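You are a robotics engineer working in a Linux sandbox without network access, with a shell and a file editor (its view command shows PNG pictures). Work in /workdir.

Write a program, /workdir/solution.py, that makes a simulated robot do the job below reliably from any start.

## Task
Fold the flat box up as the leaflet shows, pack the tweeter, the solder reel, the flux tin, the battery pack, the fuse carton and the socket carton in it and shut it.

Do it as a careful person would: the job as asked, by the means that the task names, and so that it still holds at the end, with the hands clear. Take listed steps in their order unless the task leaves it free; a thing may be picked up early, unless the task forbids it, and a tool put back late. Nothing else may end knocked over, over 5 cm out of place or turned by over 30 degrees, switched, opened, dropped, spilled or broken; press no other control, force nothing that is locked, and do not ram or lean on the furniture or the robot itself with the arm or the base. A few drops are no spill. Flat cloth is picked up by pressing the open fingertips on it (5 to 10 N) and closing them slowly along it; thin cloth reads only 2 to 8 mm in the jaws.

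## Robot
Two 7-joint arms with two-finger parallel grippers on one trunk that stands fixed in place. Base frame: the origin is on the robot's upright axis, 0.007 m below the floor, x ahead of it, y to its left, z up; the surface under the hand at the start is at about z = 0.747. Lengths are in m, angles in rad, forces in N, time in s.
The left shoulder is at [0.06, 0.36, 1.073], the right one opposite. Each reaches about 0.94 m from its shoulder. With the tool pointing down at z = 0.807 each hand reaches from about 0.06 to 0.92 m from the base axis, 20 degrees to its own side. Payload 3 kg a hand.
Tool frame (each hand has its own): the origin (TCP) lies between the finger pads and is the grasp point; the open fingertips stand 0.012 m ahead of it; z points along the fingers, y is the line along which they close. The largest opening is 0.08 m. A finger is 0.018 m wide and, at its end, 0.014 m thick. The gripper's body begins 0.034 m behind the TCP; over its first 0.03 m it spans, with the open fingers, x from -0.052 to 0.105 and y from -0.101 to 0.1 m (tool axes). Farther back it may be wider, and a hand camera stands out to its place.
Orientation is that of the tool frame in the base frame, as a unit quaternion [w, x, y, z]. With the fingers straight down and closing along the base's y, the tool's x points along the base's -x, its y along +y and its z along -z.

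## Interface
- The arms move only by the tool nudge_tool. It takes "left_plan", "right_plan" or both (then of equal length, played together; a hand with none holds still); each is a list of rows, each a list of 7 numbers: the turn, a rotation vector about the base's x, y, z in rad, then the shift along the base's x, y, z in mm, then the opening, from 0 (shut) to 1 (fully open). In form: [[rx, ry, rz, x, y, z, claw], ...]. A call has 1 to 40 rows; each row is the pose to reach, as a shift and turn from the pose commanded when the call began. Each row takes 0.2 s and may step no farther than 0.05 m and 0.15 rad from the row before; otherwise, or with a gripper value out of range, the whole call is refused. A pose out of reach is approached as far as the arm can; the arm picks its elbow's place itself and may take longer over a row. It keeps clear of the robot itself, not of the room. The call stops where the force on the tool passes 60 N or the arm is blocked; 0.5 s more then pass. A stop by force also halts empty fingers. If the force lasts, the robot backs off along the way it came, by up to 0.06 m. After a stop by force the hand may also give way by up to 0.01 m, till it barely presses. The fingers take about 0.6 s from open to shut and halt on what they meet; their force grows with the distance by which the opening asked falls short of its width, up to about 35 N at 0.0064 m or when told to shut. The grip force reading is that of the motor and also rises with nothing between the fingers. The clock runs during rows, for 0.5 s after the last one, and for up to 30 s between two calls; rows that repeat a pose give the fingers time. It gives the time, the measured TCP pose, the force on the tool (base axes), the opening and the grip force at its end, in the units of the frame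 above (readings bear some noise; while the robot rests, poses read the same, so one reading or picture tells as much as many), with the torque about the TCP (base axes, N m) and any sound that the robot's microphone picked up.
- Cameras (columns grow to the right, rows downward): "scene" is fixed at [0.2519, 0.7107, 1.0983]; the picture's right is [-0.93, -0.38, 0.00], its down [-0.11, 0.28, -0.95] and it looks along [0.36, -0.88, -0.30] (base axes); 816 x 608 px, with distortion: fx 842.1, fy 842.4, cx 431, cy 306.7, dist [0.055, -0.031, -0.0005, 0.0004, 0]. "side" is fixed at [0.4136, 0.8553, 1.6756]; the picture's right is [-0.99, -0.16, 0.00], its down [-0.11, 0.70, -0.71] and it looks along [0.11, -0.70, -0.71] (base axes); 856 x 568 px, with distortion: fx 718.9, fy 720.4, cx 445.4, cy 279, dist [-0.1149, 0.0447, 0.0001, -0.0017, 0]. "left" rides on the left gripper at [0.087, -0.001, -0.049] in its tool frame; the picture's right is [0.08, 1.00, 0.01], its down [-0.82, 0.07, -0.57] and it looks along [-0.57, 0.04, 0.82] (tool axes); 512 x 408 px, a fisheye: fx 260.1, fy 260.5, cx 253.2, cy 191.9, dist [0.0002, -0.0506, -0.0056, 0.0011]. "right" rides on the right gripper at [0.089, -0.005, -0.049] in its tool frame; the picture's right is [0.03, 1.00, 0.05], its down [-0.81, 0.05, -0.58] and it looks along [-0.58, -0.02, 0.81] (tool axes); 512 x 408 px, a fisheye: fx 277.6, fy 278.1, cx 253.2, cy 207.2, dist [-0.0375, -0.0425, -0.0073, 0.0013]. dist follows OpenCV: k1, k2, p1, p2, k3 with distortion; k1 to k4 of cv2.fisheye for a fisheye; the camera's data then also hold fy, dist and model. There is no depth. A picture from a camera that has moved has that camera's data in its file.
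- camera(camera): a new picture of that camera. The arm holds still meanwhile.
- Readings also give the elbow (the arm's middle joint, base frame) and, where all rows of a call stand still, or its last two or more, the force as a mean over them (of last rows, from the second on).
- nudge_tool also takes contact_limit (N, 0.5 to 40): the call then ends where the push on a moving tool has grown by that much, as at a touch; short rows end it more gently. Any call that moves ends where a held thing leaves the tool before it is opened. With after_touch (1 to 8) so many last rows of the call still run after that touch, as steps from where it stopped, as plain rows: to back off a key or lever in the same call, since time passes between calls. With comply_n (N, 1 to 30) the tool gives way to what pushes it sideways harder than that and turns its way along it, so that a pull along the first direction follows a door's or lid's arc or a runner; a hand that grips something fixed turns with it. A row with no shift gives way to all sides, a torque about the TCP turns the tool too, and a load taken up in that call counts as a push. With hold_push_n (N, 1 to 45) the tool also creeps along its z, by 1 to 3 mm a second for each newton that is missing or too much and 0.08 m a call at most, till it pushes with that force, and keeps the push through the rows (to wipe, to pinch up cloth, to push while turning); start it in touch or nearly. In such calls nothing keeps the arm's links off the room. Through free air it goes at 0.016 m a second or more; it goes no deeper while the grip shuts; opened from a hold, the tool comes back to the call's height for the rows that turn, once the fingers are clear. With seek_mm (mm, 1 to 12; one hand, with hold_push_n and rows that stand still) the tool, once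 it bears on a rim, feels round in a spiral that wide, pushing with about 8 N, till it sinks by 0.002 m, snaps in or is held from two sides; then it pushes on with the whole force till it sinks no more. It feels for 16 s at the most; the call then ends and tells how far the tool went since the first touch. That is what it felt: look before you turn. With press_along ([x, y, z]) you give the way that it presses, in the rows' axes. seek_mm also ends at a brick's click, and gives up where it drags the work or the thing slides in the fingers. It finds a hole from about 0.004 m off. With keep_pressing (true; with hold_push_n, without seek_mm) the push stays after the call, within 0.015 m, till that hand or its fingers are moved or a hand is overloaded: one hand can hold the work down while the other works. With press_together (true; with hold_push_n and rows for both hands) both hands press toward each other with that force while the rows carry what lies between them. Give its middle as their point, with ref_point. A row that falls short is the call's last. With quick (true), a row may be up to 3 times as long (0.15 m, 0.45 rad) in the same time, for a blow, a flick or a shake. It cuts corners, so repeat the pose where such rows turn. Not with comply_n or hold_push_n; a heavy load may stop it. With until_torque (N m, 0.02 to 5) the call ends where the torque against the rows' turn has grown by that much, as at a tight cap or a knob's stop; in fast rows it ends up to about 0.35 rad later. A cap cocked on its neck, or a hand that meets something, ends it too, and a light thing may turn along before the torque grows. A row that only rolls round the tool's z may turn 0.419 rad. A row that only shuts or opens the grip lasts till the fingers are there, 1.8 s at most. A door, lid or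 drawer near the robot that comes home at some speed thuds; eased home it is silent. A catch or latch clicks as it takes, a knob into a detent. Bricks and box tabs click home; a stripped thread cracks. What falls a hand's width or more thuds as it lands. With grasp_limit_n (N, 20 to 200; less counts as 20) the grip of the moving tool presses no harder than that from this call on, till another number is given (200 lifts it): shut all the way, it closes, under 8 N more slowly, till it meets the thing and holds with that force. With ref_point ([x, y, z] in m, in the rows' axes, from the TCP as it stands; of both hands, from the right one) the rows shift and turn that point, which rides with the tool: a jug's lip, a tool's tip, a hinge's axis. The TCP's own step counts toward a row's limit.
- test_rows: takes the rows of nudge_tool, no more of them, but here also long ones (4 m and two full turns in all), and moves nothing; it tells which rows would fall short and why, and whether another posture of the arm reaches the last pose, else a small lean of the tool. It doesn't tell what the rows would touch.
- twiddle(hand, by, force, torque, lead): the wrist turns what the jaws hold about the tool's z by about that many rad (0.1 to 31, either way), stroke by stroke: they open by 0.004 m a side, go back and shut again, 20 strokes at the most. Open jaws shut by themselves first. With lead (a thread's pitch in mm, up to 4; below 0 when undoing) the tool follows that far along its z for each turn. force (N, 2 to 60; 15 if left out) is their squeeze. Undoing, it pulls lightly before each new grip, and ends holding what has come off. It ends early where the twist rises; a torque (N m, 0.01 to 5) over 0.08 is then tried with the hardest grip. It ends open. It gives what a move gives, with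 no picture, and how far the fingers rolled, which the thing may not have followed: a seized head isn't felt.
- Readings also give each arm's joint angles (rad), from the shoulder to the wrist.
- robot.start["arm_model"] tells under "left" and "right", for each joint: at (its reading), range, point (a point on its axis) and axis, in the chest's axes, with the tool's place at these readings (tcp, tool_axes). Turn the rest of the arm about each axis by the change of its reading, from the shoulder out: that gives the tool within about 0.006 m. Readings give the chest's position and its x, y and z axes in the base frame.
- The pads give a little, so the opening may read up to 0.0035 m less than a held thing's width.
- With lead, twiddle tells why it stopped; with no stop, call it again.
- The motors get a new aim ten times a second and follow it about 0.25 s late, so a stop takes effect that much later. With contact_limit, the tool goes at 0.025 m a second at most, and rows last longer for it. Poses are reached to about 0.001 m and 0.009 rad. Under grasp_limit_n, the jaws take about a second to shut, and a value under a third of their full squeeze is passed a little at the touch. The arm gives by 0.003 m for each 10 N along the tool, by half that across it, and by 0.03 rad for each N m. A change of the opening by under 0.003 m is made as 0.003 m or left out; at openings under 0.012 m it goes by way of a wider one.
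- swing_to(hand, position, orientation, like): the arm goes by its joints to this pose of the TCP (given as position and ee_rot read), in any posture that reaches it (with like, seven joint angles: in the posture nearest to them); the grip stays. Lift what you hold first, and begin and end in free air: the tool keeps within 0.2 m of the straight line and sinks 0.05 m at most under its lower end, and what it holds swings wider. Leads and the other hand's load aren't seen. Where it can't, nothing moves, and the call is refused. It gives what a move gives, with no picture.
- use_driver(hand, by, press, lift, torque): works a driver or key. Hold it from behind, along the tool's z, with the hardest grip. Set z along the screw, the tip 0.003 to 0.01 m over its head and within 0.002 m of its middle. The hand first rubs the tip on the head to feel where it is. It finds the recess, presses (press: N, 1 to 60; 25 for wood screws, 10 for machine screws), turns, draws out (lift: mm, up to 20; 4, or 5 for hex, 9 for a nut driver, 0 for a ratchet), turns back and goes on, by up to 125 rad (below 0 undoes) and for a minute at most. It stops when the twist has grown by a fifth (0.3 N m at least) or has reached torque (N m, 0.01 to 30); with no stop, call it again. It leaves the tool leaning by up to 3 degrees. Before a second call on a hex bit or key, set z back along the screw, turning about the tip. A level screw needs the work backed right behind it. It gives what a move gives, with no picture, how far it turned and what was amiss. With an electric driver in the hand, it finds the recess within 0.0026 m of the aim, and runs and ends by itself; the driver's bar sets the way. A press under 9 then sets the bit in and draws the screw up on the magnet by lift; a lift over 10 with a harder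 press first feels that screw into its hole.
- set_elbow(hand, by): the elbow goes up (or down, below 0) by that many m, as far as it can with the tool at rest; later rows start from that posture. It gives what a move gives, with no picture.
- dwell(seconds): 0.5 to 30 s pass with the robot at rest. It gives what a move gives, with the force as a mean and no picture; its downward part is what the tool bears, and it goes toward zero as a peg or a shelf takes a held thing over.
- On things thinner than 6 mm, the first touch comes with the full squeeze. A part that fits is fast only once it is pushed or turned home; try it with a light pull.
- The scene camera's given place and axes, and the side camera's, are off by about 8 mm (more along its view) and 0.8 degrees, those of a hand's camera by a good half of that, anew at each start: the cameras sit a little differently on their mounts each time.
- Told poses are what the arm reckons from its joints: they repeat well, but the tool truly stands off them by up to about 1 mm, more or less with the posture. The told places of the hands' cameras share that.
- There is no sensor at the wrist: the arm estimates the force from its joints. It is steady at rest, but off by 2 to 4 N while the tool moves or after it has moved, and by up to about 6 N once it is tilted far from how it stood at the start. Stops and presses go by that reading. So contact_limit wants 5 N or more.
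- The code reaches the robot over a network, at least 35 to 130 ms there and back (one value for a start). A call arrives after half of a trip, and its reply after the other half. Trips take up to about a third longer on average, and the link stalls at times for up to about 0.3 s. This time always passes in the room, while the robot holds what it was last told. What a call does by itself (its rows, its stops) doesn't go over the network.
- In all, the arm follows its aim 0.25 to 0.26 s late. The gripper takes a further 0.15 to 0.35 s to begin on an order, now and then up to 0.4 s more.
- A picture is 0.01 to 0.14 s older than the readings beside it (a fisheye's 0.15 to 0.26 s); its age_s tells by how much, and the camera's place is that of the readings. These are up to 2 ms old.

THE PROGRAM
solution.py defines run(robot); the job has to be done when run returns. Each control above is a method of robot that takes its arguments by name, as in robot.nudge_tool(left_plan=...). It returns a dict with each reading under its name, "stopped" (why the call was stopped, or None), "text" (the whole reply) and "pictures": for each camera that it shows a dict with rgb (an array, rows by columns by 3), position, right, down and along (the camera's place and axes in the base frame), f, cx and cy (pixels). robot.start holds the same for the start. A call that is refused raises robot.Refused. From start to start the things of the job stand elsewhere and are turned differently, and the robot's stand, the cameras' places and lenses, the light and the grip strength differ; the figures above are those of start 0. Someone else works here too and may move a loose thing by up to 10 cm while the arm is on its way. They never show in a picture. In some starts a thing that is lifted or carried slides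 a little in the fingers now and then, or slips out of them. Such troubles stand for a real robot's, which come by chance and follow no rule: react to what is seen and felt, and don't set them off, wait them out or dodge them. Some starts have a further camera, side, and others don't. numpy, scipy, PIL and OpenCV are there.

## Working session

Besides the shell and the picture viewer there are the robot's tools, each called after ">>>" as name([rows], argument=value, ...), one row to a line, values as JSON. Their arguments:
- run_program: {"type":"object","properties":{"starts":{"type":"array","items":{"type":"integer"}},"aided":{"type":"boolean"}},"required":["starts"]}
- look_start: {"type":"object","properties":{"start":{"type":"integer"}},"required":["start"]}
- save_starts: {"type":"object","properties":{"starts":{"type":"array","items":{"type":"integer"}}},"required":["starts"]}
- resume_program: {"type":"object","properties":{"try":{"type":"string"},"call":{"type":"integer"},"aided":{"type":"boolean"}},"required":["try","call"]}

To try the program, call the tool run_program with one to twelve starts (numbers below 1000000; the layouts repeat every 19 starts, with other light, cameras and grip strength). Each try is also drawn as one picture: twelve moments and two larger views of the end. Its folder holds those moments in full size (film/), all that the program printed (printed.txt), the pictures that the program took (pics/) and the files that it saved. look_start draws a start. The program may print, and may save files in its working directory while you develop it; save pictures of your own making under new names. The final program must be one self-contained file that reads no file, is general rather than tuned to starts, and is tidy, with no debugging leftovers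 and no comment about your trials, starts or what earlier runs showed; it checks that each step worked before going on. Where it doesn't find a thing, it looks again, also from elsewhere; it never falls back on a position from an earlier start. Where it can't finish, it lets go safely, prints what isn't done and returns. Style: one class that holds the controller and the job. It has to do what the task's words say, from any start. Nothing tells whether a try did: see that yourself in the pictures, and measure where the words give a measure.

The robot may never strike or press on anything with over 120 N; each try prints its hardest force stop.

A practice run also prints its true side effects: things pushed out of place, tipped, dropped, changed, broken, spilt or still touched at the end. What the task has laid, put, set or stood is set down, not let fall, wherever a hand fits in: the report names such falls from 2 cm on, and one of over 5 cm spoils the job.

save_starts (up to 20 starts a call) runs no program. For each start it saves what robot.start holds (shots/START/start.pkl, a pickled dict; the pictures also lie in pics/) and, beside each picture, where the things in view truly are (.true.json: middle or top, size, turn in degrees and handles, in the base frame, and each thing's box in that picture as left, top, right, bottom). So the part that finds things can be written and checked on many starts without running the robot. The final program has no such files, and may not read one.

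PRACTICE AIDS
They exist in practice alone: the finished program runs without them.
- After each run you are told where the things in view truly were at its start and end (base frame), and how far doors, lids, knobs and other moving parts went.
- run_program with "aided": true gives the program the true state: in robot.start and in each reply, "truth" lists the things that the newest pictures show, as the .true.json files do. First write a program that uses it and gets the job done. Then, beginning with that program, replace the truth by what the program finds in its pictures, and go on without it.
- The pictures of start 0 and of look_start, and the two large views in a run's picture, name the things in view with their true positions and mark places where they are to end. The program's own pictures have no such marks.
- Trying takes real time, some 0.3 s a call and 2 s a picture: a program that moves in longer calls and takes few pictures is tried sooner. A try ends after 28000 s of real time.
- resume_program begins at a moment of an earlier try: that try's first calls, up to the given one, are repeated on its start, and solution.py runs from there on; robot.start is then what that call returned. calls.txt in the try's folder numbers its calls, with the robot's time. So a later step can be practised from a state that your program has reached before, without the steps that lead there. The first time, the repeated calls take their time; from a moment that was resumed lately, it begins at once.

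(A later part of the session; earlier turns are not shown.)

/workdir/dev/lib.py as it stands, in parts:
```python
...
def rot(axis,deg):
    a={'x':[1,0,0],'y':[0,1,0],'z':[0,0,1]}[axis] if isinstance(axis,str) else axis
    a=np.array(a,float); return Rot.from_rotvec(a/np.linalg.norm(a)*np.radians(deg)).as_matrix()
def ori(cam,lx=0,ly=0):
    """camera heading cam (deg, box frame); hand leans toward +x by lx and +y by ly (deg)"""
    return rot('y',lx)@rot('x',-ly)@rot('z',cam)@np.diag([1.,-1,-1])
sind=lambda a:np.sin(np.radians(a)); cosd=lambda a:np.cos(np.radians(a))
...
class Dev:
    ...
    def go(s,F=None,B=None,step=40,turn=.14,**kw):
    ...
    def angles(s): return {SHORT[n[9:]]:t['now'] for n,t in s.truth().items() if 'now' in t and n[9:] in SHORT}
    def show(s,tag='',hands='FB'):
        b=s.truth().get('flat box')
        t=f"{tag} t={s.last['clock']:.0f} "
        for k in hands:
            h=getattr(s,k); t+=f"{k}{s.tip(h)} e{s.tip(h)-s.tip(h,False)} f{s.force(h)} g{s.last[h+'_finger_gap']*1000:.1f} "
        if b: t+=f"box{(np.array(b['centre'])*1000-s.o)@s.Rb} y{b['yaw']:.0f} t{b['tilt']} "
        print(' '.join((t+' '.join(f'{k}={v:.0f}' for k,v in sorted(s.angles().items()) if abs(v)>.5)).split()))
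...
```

```bash
cd /workdir; ls; ls dev runs; cat dev/lib.py; cat solution.py
```

```text
dev
pics
runs
shots
solution.py
start0
dev:
__pycache__
a.png
b.png
cam.py
cfg.py
kin.py
lib.py
m_scene.png
meet.pkl
mont.py
p.sh
summ.py

runs:
002_start0
004_start15
005_start15
006_start15
007_start15
008_start15
009_start15
010_start15
011_start15
012_start15
013_start15
014_start15
015_start3
016_start3
017_start3
import numpy as np, json, os, time
from scipy.spatial.transform import Rotation as Rot
np.set_printoptions(precision=1,suppress=True,linewidth=200)
def q2R(q): return Rot.from_quat([q[1],q[2],q[3],q[0]]).as_matrix()
def rot(axis,deg):
    a={'x':[1,0,0],'y':[0,1,0],'z':[0,0,1]}[axis] if isinstance(axis,str) else axis
    a=np.array(a,float); return Rot.from_rotvec(a/np.linalg.norm(a)*np.radians(deg)).as_matrix()
def ori(cam,lx=0,ly=0):
    """camera heading cam (deg, box frame); hand leans toward +x by lx and +y by ly (deg)"""
    return rot('y',lx)@rot('x',-ly)@rot('z',cam)@np.diag([1.,-1,-1])
sind=lambda a:np.sin(np.radians(a)); cosd=lambda a:np.cos(np.radians(a))
H=('left','right')
TIP=12.
SHORT={'left side':'LS','right side':'RS','left front ear':'LFE','right front ear':'RFE','left back ear':'LBE','right back ear':'RBE','front wall':'FW','wall top':'WT','inner wall':'IW','back wall':'BW','lid':'LID','left lid wing':'LW','right lid wing':'RW','lid flap':'FLAP'}
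class Dev:
    def __init__(s,robot,box=None):
        s.r=robot; s.last=robot.start
        if 'left_position' not in s.last: s.last=robot.dwell(seconds=.5)
        s.p={};s.R={};s.g={}
        for h in H: s.sync(h); s.g[h]=s.last[h+'_finger_gap']*1000
        if box is None:
            b=s.truth()['flat box']; box=[*b['centre'][:2],b['foot_top_z'][0],b['yaw']]
        s.setbox(box)
        s.F,s.B=('left','right') if s.Rb[1,1]<0 else ('right','left')
    def setbox(s,box):
        s.o=np.array(box[:3])*1000; s.Rb=rot('z',box[3]); s.yaw=box[3]
    def sync(s,h):
        s.p[h]=np.array(s.last[h+'_position'])*1000; s.R[h]=q2R(s.last[h+'_ee_rot'])
    def truth(s): return {t['name']:t for t in s.last.get('truth',[])}
    def tip(s,h,meas=True):
        p,R=(np.array(s.last[h+'_position'])*1000,q2R(s.last[h+'_ee_rot'])) if meas else (s.p[h],s.R[h])
        return (p+R[:,2]*TIP-s.o)@s.Rb
    def lori(s,h): return s.Rb.T@s.R[h]
    def force(s,h): return np.array(s.last[h+'_contact_force'])@s.Rb
    def rows(s,h,way,step,turn):
        p,R,g=s.tip(h,False),s.lori(h),s.g[h]; out=[]
        for w in way:
            if not isinstance(w,tuple): w=(w,)
            p2,R2,g2=(list(w)+[None,None])[:3]
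            p2=p if p2 is None else np.array(p2,float); R2=R if R2 is None else R2; g2=g if g2 is None else g2
            rv=Rot.from_matrix(R2@R.T).as_rotvec()
            n=max(1,int(np.ceil(np.linalg.norm(p2-p)/step-1e-6)),int(np.ceil(np.linalg.norm(rv)/turn)))
            out.append((p,R,g,p2,rv,g2,n)); p,R,g=p2,R2,g2
        return out
    def go(s,F=None,B=None,step=40,turn=.14,**kw):
        segs={h:s.rows(h,w,step,turn) for h,w in((s.F,F),(s.B,B)) if w is not None}
        same=len({len(v) for v in segs.values()})==1
        path={}
        for h,sg in segs.items():
            path[h]=[]
            for i,(p,R,g,p2,rv,g2,n) in enumerate(sg):
                if same: n=max(v[i][-1] for v in segs.values())
                for k in range(1,n+1):
                    Rk=s.Rb@Rot.from_rotvec(rv*k/n).as_matrix()@R
                    path[h].append((s.o+s.Rb@(p+(p2-p)*k/n)-Rk[:,2]*TIP,Rk,g+(g2-g)*k/n))
        n=max(map(len,path.values()))
        for h in path: path[h]+=[path[h][-1]]*(n-len(path[h]))
        for i in range(0,n,40):
            a={h+'_plan':[[*map(float,Rot.from_matrix(R@s.R[h].T).as_rotvec()),*map(float,p-s.p[h]),float(np.clip(g/80,0,1))] for p,R,g in path[h][i:i+40]] for h in path}
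            s.last=s.r.nudge_tool(**a,**kw)
            for h in path: s.p[h],s.R[h],s.g[h]=path[h][i:i+40][-1]
            extra=[l for l in s.last['text'].split('\n') if not l.startswith(('left_','right_','chest','clock','left joints','right joints','stops so far'))]
            if extra: print('   !',extra)
            for h in path:
                if h+' hand out of reach' in s.last['text']: s.sync(h)
            if s.last['stopped']:
                for h in path: s.sync(h)
                break
        return s.last['stopped']
    def angles(s): return {SHORT[n[9:]]:t['now'] for n,t in s.truth().items() if 'now' in t and n[9:] in SHORT}
    def show(s,tag='',hands='FB'):
        b=s.truth().get('flat box')
        t=f"{tag} t={s.last['clock']:.0f} "
        for k in hands:
            h=getattr(s,k); t+=f"{k}{s.tip(h)} e{s.tip(h)-s.tip(h,False)} f{s.force(h)} g{s.last[h+'_finger_gap']*1000:.1f} "
        if b: t+=f"box{(np.array(b['centre'])*1000-s.o)@s.Rb} y{b['yaw']:.0f} t{b['tilt']} "
        print(' '.join((t+' '.join(f'{k}={v:.0f}' for k,v in sorted(s.angles().items()) if abs(v)>.5)).split()))
    def pic(s,*cams):
        for c in cams: r=s.r.camera(camera=getattr(s,c,c))
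        return r
    def rebox(s):
        b=s.truth()['flat box']; s.setbox([*b['centre'][:2],s.o[2]/1000,b['yaw']])
    def probe(s,F=None,B=None):
        a={}
        for h,w in((s.F,F),(s.B,B)):
            if w is None: continue
            a[h+'_plan']=[[*map(float,Rot.from_matrix(s.Rb@R@s.R[h].T).as_rotvec()),*map(float,s.o+s.Rb@(np.array(p,float)-R[:,2]*TIP)-s.p[h]),g/80] for p,R,g in w]
        return s.r.test_rows(**a)['text']
import sys; sys.path.insert(0,'/workdir/dev')
from lib import *
def run(robot):
    d=Dev(robot)
    d.go(F=[([200,-120,150],ori(-90),80)],B=[([0,50,100],ori(90),80)])
    for z,step,R in((-1,1,ori(90)),(-4,4,ori(90)),(0,4,ori(90,0,12))):
        d.rebox()
        d.go(B=[([0,50,15],R)]); d.go(B=[[0,50,z]],step=4); d.go(B=[[10,50,z]],step=step); d.go(B=[[10,50,15]]); d.show('dragged','')
    d.rebox(); Y=30
    def W(s,x,z,a=0):
        R=ori(-90*s,-a*s); return (np.array([s*x,Y,z])-R@np.array([0,52,0.]),R,80)
    def both(way,**kw): d.go(F=[W(1,*w) for w in way],B=[W(-1,*w) for w in way],**kw)
    def L(t,pre): return (96.5+45.5*cosd(t)-pre,45.5*sind(t))
    d.go(B=[W(-1,148,30)])
    both([(148,30),(147,10)]); both([(146,0)],step=4)
    both([L(0,7),L(5,10),L(10,10),L(20,10)],step=4); d.show('lift20')
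    for t,pre in((30,9),(40,8),(50,7)):
        both([L(t,pre)],step=4); d.show(f'lift{t}')
        if d.angles()['RS']<10: return
    d.pic('scene')
    both([(112,25)],step=4); d.show('a')
    for x,z,a in((107,12,0),(100,12,0),(92,12,0),(86,16,10),(80,20,15)):
        both([(x,z,a)],step=4); d.show(f'push{x}')
        both([(135,12,0)],step=5); d.show('  released','')
    d.last=robot.dwell(seconds=5); d.show('wait','')
    d.last=robot.dwell(seconds=20); d.show('wait','')
```

```bash
cd /workdir; cat dev/cam.py dev/kin.py dev/cfg.py dev/mont.py dev/p.sh dev/summ.py
```

```text
import numpy as np, cv2, json
def load(path):
    c=json.load(open(path+'.json')); c={k:(np.array(v,float) if isinstance(v,list) else v) for k,v in c.items()}
    c['rgb']=cv2.imread(path+'.png')[:,:,::-1].copy(); return c
def project(c,P):
    P=np.asarray(P,float); d=P-c['position']
    x,y,z=d@c['right'],d@c['down'],d@c['along']
    k=c['dist']
    if c['model']=='fisheye':
        r=np.hypot(x,y); th=np.arctan2(r,z); t2=th*th
        s=th*(1+t2*(k[0]+t2*(k[1]+t2*(k[2]+t2*k[3]))))/np.maximum(r,1e-9)
        u,v=x*s,y*s; ok=th<1.2
    else:
        ok=z>0.02; z=np.maximum(z,.02); a,b=x/z,y/z; r2=a*a+b*b; ok&=r2<1
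        s=1+r2*(k[0]+r2*(k[1]+r2*k[4]))
        u=a*s+2*k[2]*a*b+k[3]*(r2+2*a*a); v=b*s+k[2]*(r2+2*b*b)+2*k[3]*a*b
    return np.stack([np.where(ok,u*c['f']+c['cx'],-9),np.where(ok,v*c['fy']+c['cy'],-9)],-1)
def ortho(c,o,yaw,xr,yr,res):
    # picture right = local y, picture down = local x
    xs=np.arange(xr[0],xr[1],res); ys=np.arange(yr[0],yr[1],res)
    X,Y=np.meshgrid(xs,ys,indexing='ij'); cs,sn=np.cos(yaw),np.sin(yaw)
    P=np.stack([o[0]+cs*X-sn*Y,o[1]+sn*X+cs*Y,o[2]+0*X],-1)
    uv=project(c,P).astype(np.float32)
    return cv2.remap(c['rgb'],uv[...,0],uv[...,1],cv2.INTER_CUBIC)
def grid(im,xr,yr,res,step=.02):
    im=im.copy()
    for x in np.arange(np.ceil(xr[0]/step)*step,xr[1],step):
        i=int(round((x-xr[0])/res)); cv2.putText(im,f'{x*1000:.0f}',(0,i+4),0,.4,(255,255,0))
        for y in np.arange(np.ceil(yr[0]/step)*step,yr[1],step):
            j=int(round((y-yr[0])/res)); cv2.drawMarker(im,(j,i),(255,0,0),0,5)
    for y in np.arange(np.ceil(yr[0]/step)*step,yr[1],step):
        j=int(round((y-yr[0])/res)); cv2.putText(im,f'{y*1000:.0f}',(j-12,10),0,.4,(255,255,0))
    return im
import numpy as np, pickle
from scipy.spatial.transform import Rotation as Rot
ST=pickle.load(open('/workdir/shots/0/start.pkl','rb'))
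def rodr(a,t):
    K=np.array([[0,-a[2],a[1]],[a[2],0,-a[0]],[-a[1],a[0],0]]); return np.eye(3)+np.sin(t)*K+(1-np.cos(t))*K@K
class Arm:
    def __init__(s,h):
        m=ST['arm_model'][h]; c=np.array([0,0,1.073]); s.h=h
        s.at=np.array(m['at']); s.rng=np.array(m['range']); s.pt=np.array(m['point'])+c; s.ax=np.array(m['axis']); s.ax/=np.linalg.norm(s.ax,axis=1)[:,None]
        s.tcp=np.array(m['tcp'])+c; s.R=Rot.from_matrix(np.array(m['tool_axes']).T).as_matrix()
        W=s.pt[4]; z5=s.ax[4]*np.sign(s.ax[4]@(W-s.pt[3])); y5=-s.ax[5]*np.sign(s.ax[5][1]); tz=s.R[:,2]
        x6=s.pt[6]-W; x6-=tz*(x6@tz); x6/=np.linalg.norm(x6)
        S=[(3,s.pt[3]+y5*.05,.06),(3,s.pt[3]-y5*.05,.06),(4,W-z5*.3,.06),
           (4,W+y5*.055,.055),(4,W+y5*.078,.055),(4,W-z5*.22,.06),(4,W+y5*.05-z5*.18,.05),(4,W+y5*.08-z5*.13,.033),(4,W+y5*.09-z5*.08,.033),
           (5,W-y5*.0,.055),(5,W+x6*.088-tz*.04,.052),(5,W+x6*.088+tz*.01,.052)]
        T=lambda x,y,z:s.tcp+s.R@np.array([x,y,z])
        S+=[(6,T(0,0,-.135),.047),(6,T(0,.06,-.122),.03)]
        S+=[(6,T(0,y,z),r) for y in(-.075,-.04,0,.04,.075) for z,r in((-.085,.031),(-.058,.026))]
        S+=[(6,T(.094,0,-.059),.02),(6,T(.06,0,-.08),.012),(6,T(0,0,-.02),.018),(6,T(0,0,0),.013)]
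        s.sl=np.array([a for a,b,c in S]); s.sp=np.array([b for a,b,c in S]); s.sr=np.array([c for a,b,c in S])
    def fk(s,q):
        R=np.eye(3); t=np.zeros(3); P=[];A=[];Rs=[];ts=[]
        for i in range(7):
            P.append(R@s.pt[i]+t); A.append(R@s.ax[i])
            r=rodr(s.ax[i],q[i]-s.at[i]); t=t+R@(s.pt[i]-r@s.pt[i]); R=R@r; Rs.append(R); ts.append(t)
        s.Rs,s.ts=np.array(Rs),np.array(ts)
        return R@s.tcp+t,R@s.R,np.array(P),np.array(A)
    def spheres(s,q):
        s.fk(q); return np.einsum('nij,nj->ni',s.Rs[s.sl],s.sp)+s.ts[s.sl]
    def step(s,q,p,R,it=6,pull=0.):
        q=q.copy()
        for _ in range(it):
            p0,R0,P,A=s.fk(q); e=np.r_[p-p0,.3*Rot.from_matrix(R@R0.T).as_rotvec()]
            if np.linalg.norm(e)<2e-4: break
            J=np.vstack([np.cross(A,p0-P).T,.3*A.T]); 
            dq=J.T@np.linalg.solve(J@J.T+1e-4*np.eye(6),e)
            lim=(q+dq<s.rng[:,0])|(q+dq>s.rng[:,1])
            if lim.any(): J[:,lim]=0; dq=J.T@np.linalg.solve(J@J.T+1e-4*np.eye(6),e)
            q=np.clip(q+dq*min(1,.3/np.abs(dq).max()),s.rng[:,0],s.rng[:,1])
        return q,np.linalg.norm(e)
    def line(s,q,p,R):
        p0,R0,_,_=s.fk(q); rv=Rot.from_matrix(R@R0.T).as_rotvec(); n=int(max(np.linalg.norm(p-p0)/.05,np.linalg.norm(rv)/.2))+1
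        for k in range(1,n+1): q,e=s.step(q,p0+(p-p0)*k/n,Rot.from_rotvec(rv*k/n).as_matrix()@R0,3 if k<n else 12)
        return q,e
    def margin(s,q): return min((q-s.rng[:,0]).min(),(s.rng[:,1]-q).min())
ARM={h:Arm(h) for h in('left','right')}
def clear(ql,qr,full=False):
    a,b=ARM['left'],ARM['right']; D=np.linalg.norm(a.spheres(ql)[:,None]-b.spheres(qr)[None],axis=2)-a.sr[:,None]-b.sr[None]
    return (D.min(),np.unravel_index(D.argmin(),D.shape)) if full else D.min()
import sys; sys.path.insert(0,'/workdir/dev')
from kin import *
from lib import *
def segs(h,q):
    p,R,P,A=ARM[h].fk(np.array(q)); t=np.linspace(0,1,15)[:,None]
    return [a+(b-a)*t for a,b in((P[3],P[4]),(P[4],P[6]),(P[6],p))]
HOME={'left':np.array([.1,0,.1,2.2,0,.9,.2]),'right':np.array([.1,0,.1,2.2,0,.9,.2])}
OUT={'left':np.array([-.35,.1,.6,2.2,0,.9,.2]),'right':np.array([-.35,.1,.6,2.2,0,.9,.2])}
def check(F,B,box=(.5,.05,.74,180),home=HOME,tag=''):
    o=np.array(box[:3]); Rb=rot('z',box[3]); hs=('left','right') if Rb[1,1]<0 else('right','left'); q={};err=0
    for h,(p,R) in zip(hs,(F,B)):
        a=ARM[h]; q[h],e=a.line(home[h],o+Rb@(np.array(p)-R[:,2]*12)/1000,Rb@R); err=max(err,e)
    a,b=ARM['left'],ARM['right']; D=np.linalg.norm(a.spheres(q['left'])[:,None]-b.spheres(q['right'])[None],axis=2)-a.sr[:,None]-b.sr[None]
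    r=np.array([np.linalg.norm(u[:,None]-v[None],axis=2).min() for u in segs('left',q['left']) for v in segs('right',q['right'])])*1000
    return dict(hand=round(D[13:,13:].min()*1000),link=round(min(D[:13].min(),D[:,:13].min())*1000),ww=round(r[4]),wf=round(min(r[1],r[3])),jm=round(min(ARM[h].margin(q[h]) for h in hs),2).item(),err=round(err*1000))
import sys,glob,cv2,numpy as np
# mont.py out cols scale x0,y0,x1,y1 files...
out,cols,sc,box=sys.argv[1],int(sys.argv[2]),float(sys.argv[3]),sys.argv[4]
ims=[]
for f in sys.argv[5:]:
    im=cv2.imread(f)
    if box!='-': x0,y0,x1,y1=map(int,box.split(',')); im=im[y0:y1,x0:x1]
    im=cv2.resize(im,None,fx=sc,fy=sc,interpolation=cv2.INTER_CUBIC if sc>1 else cv2.INTER_AREA)
    cv2.putText(im,f.split('/')[-1][:-4],(3,14),0,.5,(0,255,255)); ims.append(im)
h=max(i.shape[0] for i in ims); w=max(i.shape[1] for i in ims)
M=np.zeros((h*((len(ims)+cols-1)//cols),w*cols,3),np.uint8)
for k,im in enumerate(ims): M[k//cols*h:k//cols*h+im.shape[0],k%cols*w:k%cols*w+im.shape[1]]=im
cv2.imwrite(out,M)
#!/bin/bash
# printed text of the newest run, less its last 1900 bytes (the run's reply shows those)
d=$(ls -d /workdir/runs/* | tail -1); head -c -1900 $d/printed.txt
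import json,glob,pickle,numpy as np
import sys
for s in map(int,sys.argv[1:]):
    th={}
    for f in sorted(glob.glob(f'shots/{s}/pics/*.true.json')):
        for t in json.load(open(f))['things']: th[t['name']]=t
    d=pickle.load(open(f'shots/{s}/start.pkl','rb'))
    b=th['flat box']
    print(s,s%19,list(d['pictures']),b['centre'],b['size'],b['yaw'],b['foot_top_z'],th['flat box inside']['size'],'L',d['left_position'],'R',d['right_position'])
    print('    ',' '.join(f"{n.split()[0]}({t['centre'][0]:.2f},{t['centre'][1]:.2f};{int(t['size'][0]*1000)}x{int(t['size'][1]*1000)}x{int(t['size'][2]*1000)} t{t['tilt']})" for n,t in th.items() if not n.startswith('flat')))
    if s==0: print([n for n in th])
```

View /workdir/start0/pics/000_side.png

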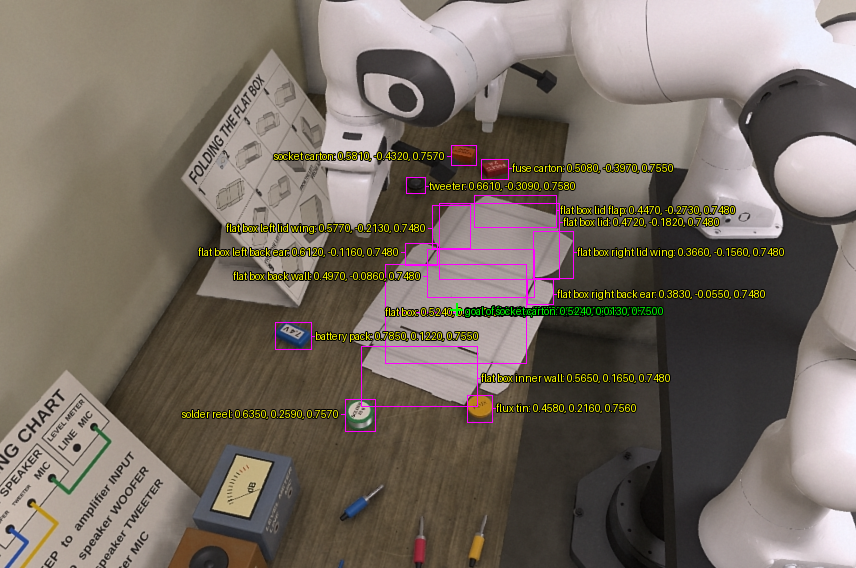

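```bash
cd /workdir; cat > solution.py <<'E'
import sys; sys.path.insert(0,'/workdir/dev')
from lib import *
def run(robot):
    d=Dev(robot)
    d.go(F=[([200,-120,150],ori(-90),80)],B=[([0,50,100],ori(90),80)])
    Y=0
    def W(s,x,z,a=8):
        R=ori(-90*s,-a*s); return (np.array([s*x,Y,z])-R@np.array([0,52,0.]),R,80)
    def both(way,**kw): d.go(F=[W(1,*w) for w in way],B=[W(-1,*w) for w in way],**kw)
    def L(t,pre): return (96.5+45.5*cosd(t)-pre,45.5*sind(t))
    d.go(B=[W(-1,148,30)])
    both([(148,30),(147,10)]); both([(146,-.5)],step=4); d.show('down')
    both([(135,-.5)],step=4); d.show('pre')
    both([L(5,9),L(10,9),L(20,9)],step=4); d.show('lift20')
    for t,pre in((30,8),(45,7)):
        both([L(t,pre)],step=4); d.show(f'lift{t}')
        if d.angles()['RS']<10: return
    both([(112,25)],step=4); d.show('a')
    for x,z,a in((104,15,8),(97,15,8),(92,15,12),(86,18,15)):
        both([(x,z,a)],step=4); d.show(f'push{x}')
        both([(125,15,8)],step=8); d.show('  released','')
    d.last=robot.dwell(seconds=5); d.show('wait','')
    d.last=robot.dwell(seconds=20); d.show('wait','')
E
```

```text
(no output)
```

>>> run_program(starts=[3], aided=true)

```text
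start 3: the program ran to its end; ended at 11 s after 7 calls; force stops 0; side effects: none; picture: runs/018_start3/film.png
truly, at the start (base frame, m): flat box middle [0.514, 0.082, 0.746], turned 175.0 degrees; tweeter middle [0.592, 0.393, 0.756], turned -35.0 degrees; flat box inside top [0.514, 0.08, 0.748], turned 175.0 degrees; solder reel middle [0.49, 0.442, 0.755], turned 116.0 degrees; flux tin middle [0.684, -0.208, 0.753], turned 71.0 degrees; battery pack middle [0.442, 0.356, 0.753], turned 163.0 degrees; fuse carton middle [0.537, -0.282, 0.754], turned 49.0 degrees; socket carton middle [0.517, -0.361, 0.755], turned 120.0 degrees; flat box left lid wing middle [0.605, -0.133, 0.746], turned to 0.0 degrees (shut 90.0, open 0.0); flat box lid flap middle [0.488, -0.215, 0.746], turned to 0.0 degrees (shut 90.0, open 0.0); flat box lid middle [0.496, -0.121, 0.746], turned to 0.0 degrees (shut 90.0, open 0.0); flat box inner wall middle [0.528, 0.237, 0.746], turned to 0.0 degrees (shut 90.0, open 0.0); flat box right front ear middle [0.405, 0.199, 0.746], turned to -0.0 degrees (shut 90.0, open 0.0); flat box wall top middle [0.526, 0.211, 0.746], turned to -0.0 degrees (shut 90.0, open 0.0); flat box left back ear middle [0.624, -0.032, 0.746], turned to 0.0 degrees (shut 90.0, open 0.0); flat box front wall middle [0.524, 0.186, 0.746], turned to -0.0 degrees (shut 90.0, open 0.0)
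truly, at the end (base frame, m): flat box middle [0.504, 0.081, 0.746], turned 175.0 degrees; tweeter middle [0.592, 0.393, 0.756], turned -35.0 degrees; flat box inside top [0.504, 0.079, 0.748], turned 175.0 degrees; solder reel middle [0.49, 0.442, 0.755], turned 116.0 degrees; flux tin middle [0.684, -0.208, 0.753], turned 71.0 degrees; battery pack middle [0.442, 0.356, 0.753], turned 163.0 degrees; fuse carton middle [0.537, -0.282, 0.754], turned 49.0 degrees; socket carton middle [0.517, -0.361, 0.755], turned 120.0 degrees; flat box right side middle [0.385, 0.091, 0.747], turned to 0.8 degrees (shut 90.0, open 0.0); flat box left side middle [0.623, 0.071, 0.747], turned to 0.4 degrees (shut 90.0, open 0.0); flat box right front ear middle [0.394, 0.197, 0.747], turned to 1.3 degrees (shut 90.0, open 0.0); flat box right back ear middle [0.377, -0.013, 0.747], turned to 1.3 degrees (shut 90.0, open 0.0); flat box left front ear middle [0.632, 0.177, 0.747], turned to -0.0 degrees (shut 90.0, open 0.0); flat box left back ear middle [0.614, -0.032, 0.747], turned to -0.0 degrees (shut 90.0, open 0.0); leaflet middle [0.866, -0.012, 0.878], turned -85.0 degrees; flat box front wall middle [0.513, 0.185, 0.746], turned to 0.0 degrees (shut 90.0, open 0.0)
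truly, parts that move: flat box left lid wing turns from 90 (shut) to 0 (open) degrees: 0 at the start, 0 to 0 on the way, 0 at the end; flat box lid flap turns from 90 (shut) to 0 (open) degrees: 0 at the start, 0 to 0 on the way, 0 at the end; flat box lid turns from 90 (shut) to 0 (open) degrees: 0 at the start, 0 to 0 on the way, 0 at the end; flat box inner wall turns from 90 (shut) to 0 (open) degrees: 0 at the start, 0 to 0 on the way, 0 at the end; flat box right front ear turns from 90 (shut) to 0 (open) degrees: -0 at the start, -0 to 1.3 on the way, 1.3 at the end; flat box wall top turns from 90 (shut) to 0 (open) degrees: -0 at the start, -0 to -0 on the way, -0 at the end; flat box left back ear turns from 90 (shut) to 0 (open) degrees: 0 at the start, 0 to 0 on the way, -0 at the end; flat box front wall turns from 90 (shut) to 0 (open) degrees: -0 at the start, -0 to -0 on the way, 0 at the end
down t=8 F[197.8 -0.3 7.6] e[ 0.3 -0.3 0.9] f[ 2.7 -0.8 4.2] g80.0 B[-198.2 -0.4 7.6] e[-0.7 -0.4 0.9] f[-1.3 -2.1 0.6] g80.0 box[0. 0. 1.] y175 t0
pre t=9 F[194. -0.4 7.8] e[ 7.5 -0.4 1.1] f[20.6 0.6 11.1] g77.9 B[-190.5 2.1 8. ] e[-4. 2.1 1.3] f[-11.1 -2.6 -0.4] g78.8 box[1.9 1.2 1. ] y175 t0 LS=1
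lift20 t=10 F[181.5 -0.1 22.6] e[-0.3 -0.1 -0.2] f[1.2 0.6 0.6] g80.0 B[-181.5 -0.1 22.6] e[ 0.2 -0.1 -0.2] f[-1.3 -0.8 -1.3] g80.0 box[9.9 1.9 1. ] y175 t0 RBE=1 RFE=1 RS=1
lift30 t=11 F[179.6 -0.3 29.7] e[ 0.2 -0.3 -0.3] f[ 2. 0.4 -0.7] g80.0 B[-179.3 -0.3 29.7] e[ 0.1 -0.3 -0.3] f[-1.6 -0. -0.9] g80.0 box[9.9 1.9 1. ] y175 t0 RBE=1 RFE=1 RS=1
```

```bash
cd /workdir; dev/p.sh
```

```text
(no output)
```

```bash
cd /workdir; cat > solution.py <<'E'
import sys; sys.path.insert(0,'/workdir/dev')
from lib import *
def run(robot):
    d=Dev(robot)
    d.go(F=[([200,-120,150],ori(-90),80)],B=[([0,50,100],ori(90),80)])
    Y=0
    def W(s,x,z,a=0):
        R=ori(-90*s,-a*s); return (np.array([s*x,Y,z])-R@np.array([0,52,0.]),R,80)
    def both(way,**kw): d.go(F=[W(1,*w) for w in way],B=[W(-1,*w) for w in way],**kw)
    def L(t,pre): return (96.5+45.5*cosd(t)-pre,45.5*sind(t))
    d.go(B=[W(-1,148,30)])
    both([(148,30),(147,10)]); both([(146,-.5)],step=4)
    both([(130,-.5)],step=4); d.show('pre')
    for t,a in((6,0),(8,4),(10,8),(15,10),(20,12),(25,14),(30,14)):
        both([(*L(t,12),a)],step=4); d.show(f'lift{t}')
    both([(150,25,0)],step=4); d.show('rel','')
    t0=min(d.angles()['RS'],d.angles()['LS'])
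    if t0<3: return
    both([(150,1,0)],step=8)
    both([(140,1,0),(130,8,0),(120,15,0),(112,18,0)],step=4); d.show('a')
    for x,z,a in((104,18,0),(97,18,4),(92,18,10),(86,18,15)):
        both([(x,z,a)],step=4); d.show(f'push{x}')
        both([(125,18,8)],step=8); d.show('  released','')
    d.last=robot.dwell(seconds=5); d.show('wait','')
    d.last=robot.dwell(seconds=20); d.show('wait','')
E
```

```text
(no output)
```

>>> run_program(starts=[3], aided=true)

```text
start 3: the program ran to its end; ended at 18 s after 13 calls; force stops 0; side effects: none; picture: runs/019_start3/film.png
truly, at the start (base frame, m): flat box middle [0.514, 0.082, 0.746], turned 175.0 degrees; tweeter middle [0.592, 0.393, 0.756], turned -35.0 degrees; flat box inside top [0.514, 0.08, 0.748], turned 175.0 degrees; solder reel middle [0.49, 0.442, 0.755], turned 116.0 degrees; flux tin middle [0.684, -0.208, 0.753], turned 71.0 degrees; battery pack middle [0.442, 0.356, 0.753], turned 163.0 degrees; fuse carton middle [0.537, -0.282, 0.754], turned 49.0 degrees; socket carton middle [0.517, -0.361, 0.755], turned 120.0 degrees; flat box left lid wing middle [0.605, -0.133, 0.746], turned to 0.0 degrees (shut 90.0, open 0.0); flat box lid flap middle [0.488, -0.215, 0.746], turned to 0.0 degrees (shut 90.0, open 0.0); flat box lid middle [0.496, -0.121, 0.746], turned to 0.0 degrees (shut 90.0, open 0.0); flat box inner wall middle [0.528, 0.237, 0.746], turned to 0.0 degrees (shut 90.0, open 0.0); flat box right front ear middle [0.405, 0.199, 0.746], turned to -0.0 degrees (shut 90.0, open 0.0); flat box wall top middle [0.526, 0.211, 0.746], turned to -0.0 degrees (shut 90.0, open 0.0); flat box left back ear middle [0.624, -0.032, 0.746], turned to 0.0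 degrees (shut 90.0, open 0.0); flat box front wall middle [0.524, 0.186, 0.746], turned to -0.0 degrees (shut 90.0, open 0.0)
truly, at the end (base frame, m): flat box middle [0.505, 0.08, 0.746], turned 174.0 degrees; tweeter middle [0.592, 0.393, 0.756], turned -35.0 degrees; flat box inside top [0.504, 0.078, 0.748], turned 174.0 degrees; solder reel middle [0.49, 0.442, 0.755], turned 116.0 degrees; flux tin middle [0.684, -0.208, 0.753], turned 71.0 degrees; battery pack middle [0.442, 0.356, 0.753], turned 163.0 degrees; fuse carton middle [0.537, -0.282, 0.754], turned 49.0 degrees; socket carton middle [0.517, -0.361, 0.755], turned 120.0 degrees; flat box right side middle [0.386, 0.091, 0.747], turned to 1.3 degrees (shut 90.0, open 0.0); flat box left side middle [0.623, 0.068, 0.747], turned to 1.0 degrees (shut 90.0, open 0.0); flat box right back ear middle [0.376, -0.012, 0.747], turned to 0.1 degrees (shut 90.0, open 0.0); flat box right front ear middle [0.397, 0.198, 0.747], turned to 0.3 degrees (shut 90.0, open 0.0); flat box left front ear middle [0.634, 0.174, 0.747], turned to -0.0 degrees (shut 90.0, open 0.0); flat box left back ear middle [0.613, -0.035, 0.747], turned to 0.2 degrees (shut 90.0, open 0.0); leaflet middle [0.883, -0.011, 0.878], turned -87.0 degrees; flat box front wall middle [0.515, 0.183, 0.746], turned to 0.0 degrees (shut 90.0, open 0.0)
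truly, parts that move: flat box left lid wing turns from 90 (shut) to 0 (open) degrees: 0 at the start, 0 to 0 on the way, 0 at the end; flat box lid flap turns from 90 (shut) to 0 (open) degrees: 0 at the start, 0 to 0 on the way, 0 at the end; flat box lid turns from 90 (shut) to 0 (open) degrees: 0 at the start, 0 to 0 on the way, 0 at the end; flat box inner wall turns from 90 (shut) to 0 (open) degrees: 0 at the start, 0 to 0 on the way, 0 at the end; flat box right front ear turns from 90 (shut) to 0 (open) degrees: -0 at the start, -0 to 0.3 on the way, 0.3 at the end; flat box wall top turns from 90 (shut) to 0 (open) degrees: -0 at the start, -0 to -0 on the way, -0 at the end; flat box left back ear turns from 90 (shut) to 0 (open) degrees: 0 at the start, 0 to 0.2 on the way, 0.2 at the end; flat box front wall turns from 90 (shut) to 0 (open) degrees: -0 at the start, -0 to -0 on the way, 0 at the end
pre t=9 F[192.8 -0.9 0.3] e[10.8 -0.9 0.8] f[31.3 1.1 11.2] g77.0 B[-193. 4.1 2.7] e[-11. 4.1 3.2] f[-24.2 -0.2 -1.1] g77.5 box[-0.2 2. 2. ] y174 t0
lift6 t=10 F[191.9 -2.2 1.5] e[10.1 -2.2 -3.3] f[27.6 1.2 0.1] g77.3 B[-193.5 4. 9.3] e[-11.7 4. 4.5] f[-26.6 -0.7 0.4] g77.3 box[-1.1 0.9 6. ] y174 t2
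lift8 t=11 F[180.9 0.1 10.4] e[-0.5 0.1 0.5] f[ 1.1 0.8 -0.1] g80.0 B[-181. -0.2 10.3] e[ 0.4 -0.2 0.4] f[-0.1 -2. -0.6] g80.0 box[8.8 2.8 1. ] y174 t0 LS=1 RS=1
lift10 t=12 F[180.6 0.4 15.5] e[-0.2 0.4 0.4] f[ 1.6 -1.3 -0.8] g80.0 B[-181.5 0.6 15. ] e[-0.7 0.6 -0.1] f[-0.8 -1.5 -1.5] g80.0 box[8.8 2.8 1. ] y174 t0 LS=1 RS=1
lift15 t=13 F[179.5 -0.5 20.7] e[-0.2 -0.5 -0.1] f[ 1.5 0.2 -0.3] g80.0 B[-179.6 -0.6 20.8] e[ 0.1 -0.6 -0. ] f[-0. -0.9 -0.8] g80.0 box[8.8 2.8 1. ] y174 t0 LS=1 RS=1
lift20 t=14 F[178. -0.3 26.5] e[-0.1 -0.3 0.1] f[ 1.4 0.6 -1.3] g80.0 B[-178.4 -0.4 26.9] e[-0.3 -0.4 0.5] f[-1.1 -1.8 -0.4] g80.0 box[8.8 2.8 1. ] y174 t0 LS=1 RS=1
lift25 t=15 F[176.7 0. 31.8] e[ 0.5 0. -0. ] f[ 0.6 0.9 -1.5] g80.0 B[-176.3 -0.3 32. ] e[-0.1 -0.3 0.2] f[-1.7 -1.7 -1. ] g80.0 box[8.8 2.8 1. ] y174 t0 LS=1 RS=1
lift30 t=16 F[174.7 -0.1 35.5] e[ 0.3 -0.1 0.1] f[ 1. 0.4 -0.4] g80.0 B[-174.5 -0.5 35.3] e[-0.2 -0.5 -0.1] f[ 0.1 -2.7 -0.6] g80.0 box[8.8 2.8 1. ] y174 t0 LS=1 RS=1
rel t=18 box[8.8 2.8 1. ] y174 t0 LS=1 RS=1
```

```bash
cd /workdir; dev/p.sh
```

```text
(no output)
```

```bash
cd /workdir
cat > solution.py <<'E'
import sys; sys.path.insert(0,'/workdir/dev')
from lib import *
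def run(robot):
    d=Dev(robot)
    d.go(F=[([200,-120,150],ori(-90),80)],B=[([0,50,100],ori(90),80)])
    Y=0
    def W(s,x,z,a=0,ly=0,yaw=0):
        R=rot('z',-s*yaw)@ori(-90*s,-a*s,ly); return (np.array([s*x,Y,z])-R@np.array([0,52,0.]),R,80)
    def both(way,**kw): d.go(F=[W(1,*w) for w in way],B=[W(-1,*w) for w in way],**kw)
    d.go(B=[W(-1,148,30)])
    both([(148,30),(147,10)]); both([(146,-.5)],step=4)
    X=138.5
    both([(X,-.5)],step=4); d.show('pre')
    both([(X,4)],step=4); d.show('lift','')
    for k in range(2):
        both([(X+1,4,0,0,10),(X+1,4,0,14,10),(X,4,0,14,0),(X+1,4,0,14,-10),(X+1,4,0,0,-10)]); d.show('half','')
        both([(X+1,4,0,-14,-10),(X,4,0,-14,0),(X+1,4,0,-14,10),(X+1,4,0,0,10),(X,4)]); d.show('cycle')
    both([(X,2,8),(132,2,8)],step=2); d.show('buckle')
    both([(126,8,8),(120,15,4),(112,18,0)],step=4); d.show('a')
    if min(d.angles()['RS'],d.angles()['LS'])<10: return
    for x,z,a in((97,18,4),(92,18,10),(86,18,15)):
        both([(x,z,a)],step=4); d.show(f'push{x}')
        both([(125,18,8)],step=8); d.show('  released','')
    d.last=robot.dwell(seconds=5); d.show('wait','')
    d.last=robot.dwell(seconds=20); d.show('wait','')
E
```

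```text
(no output)
```

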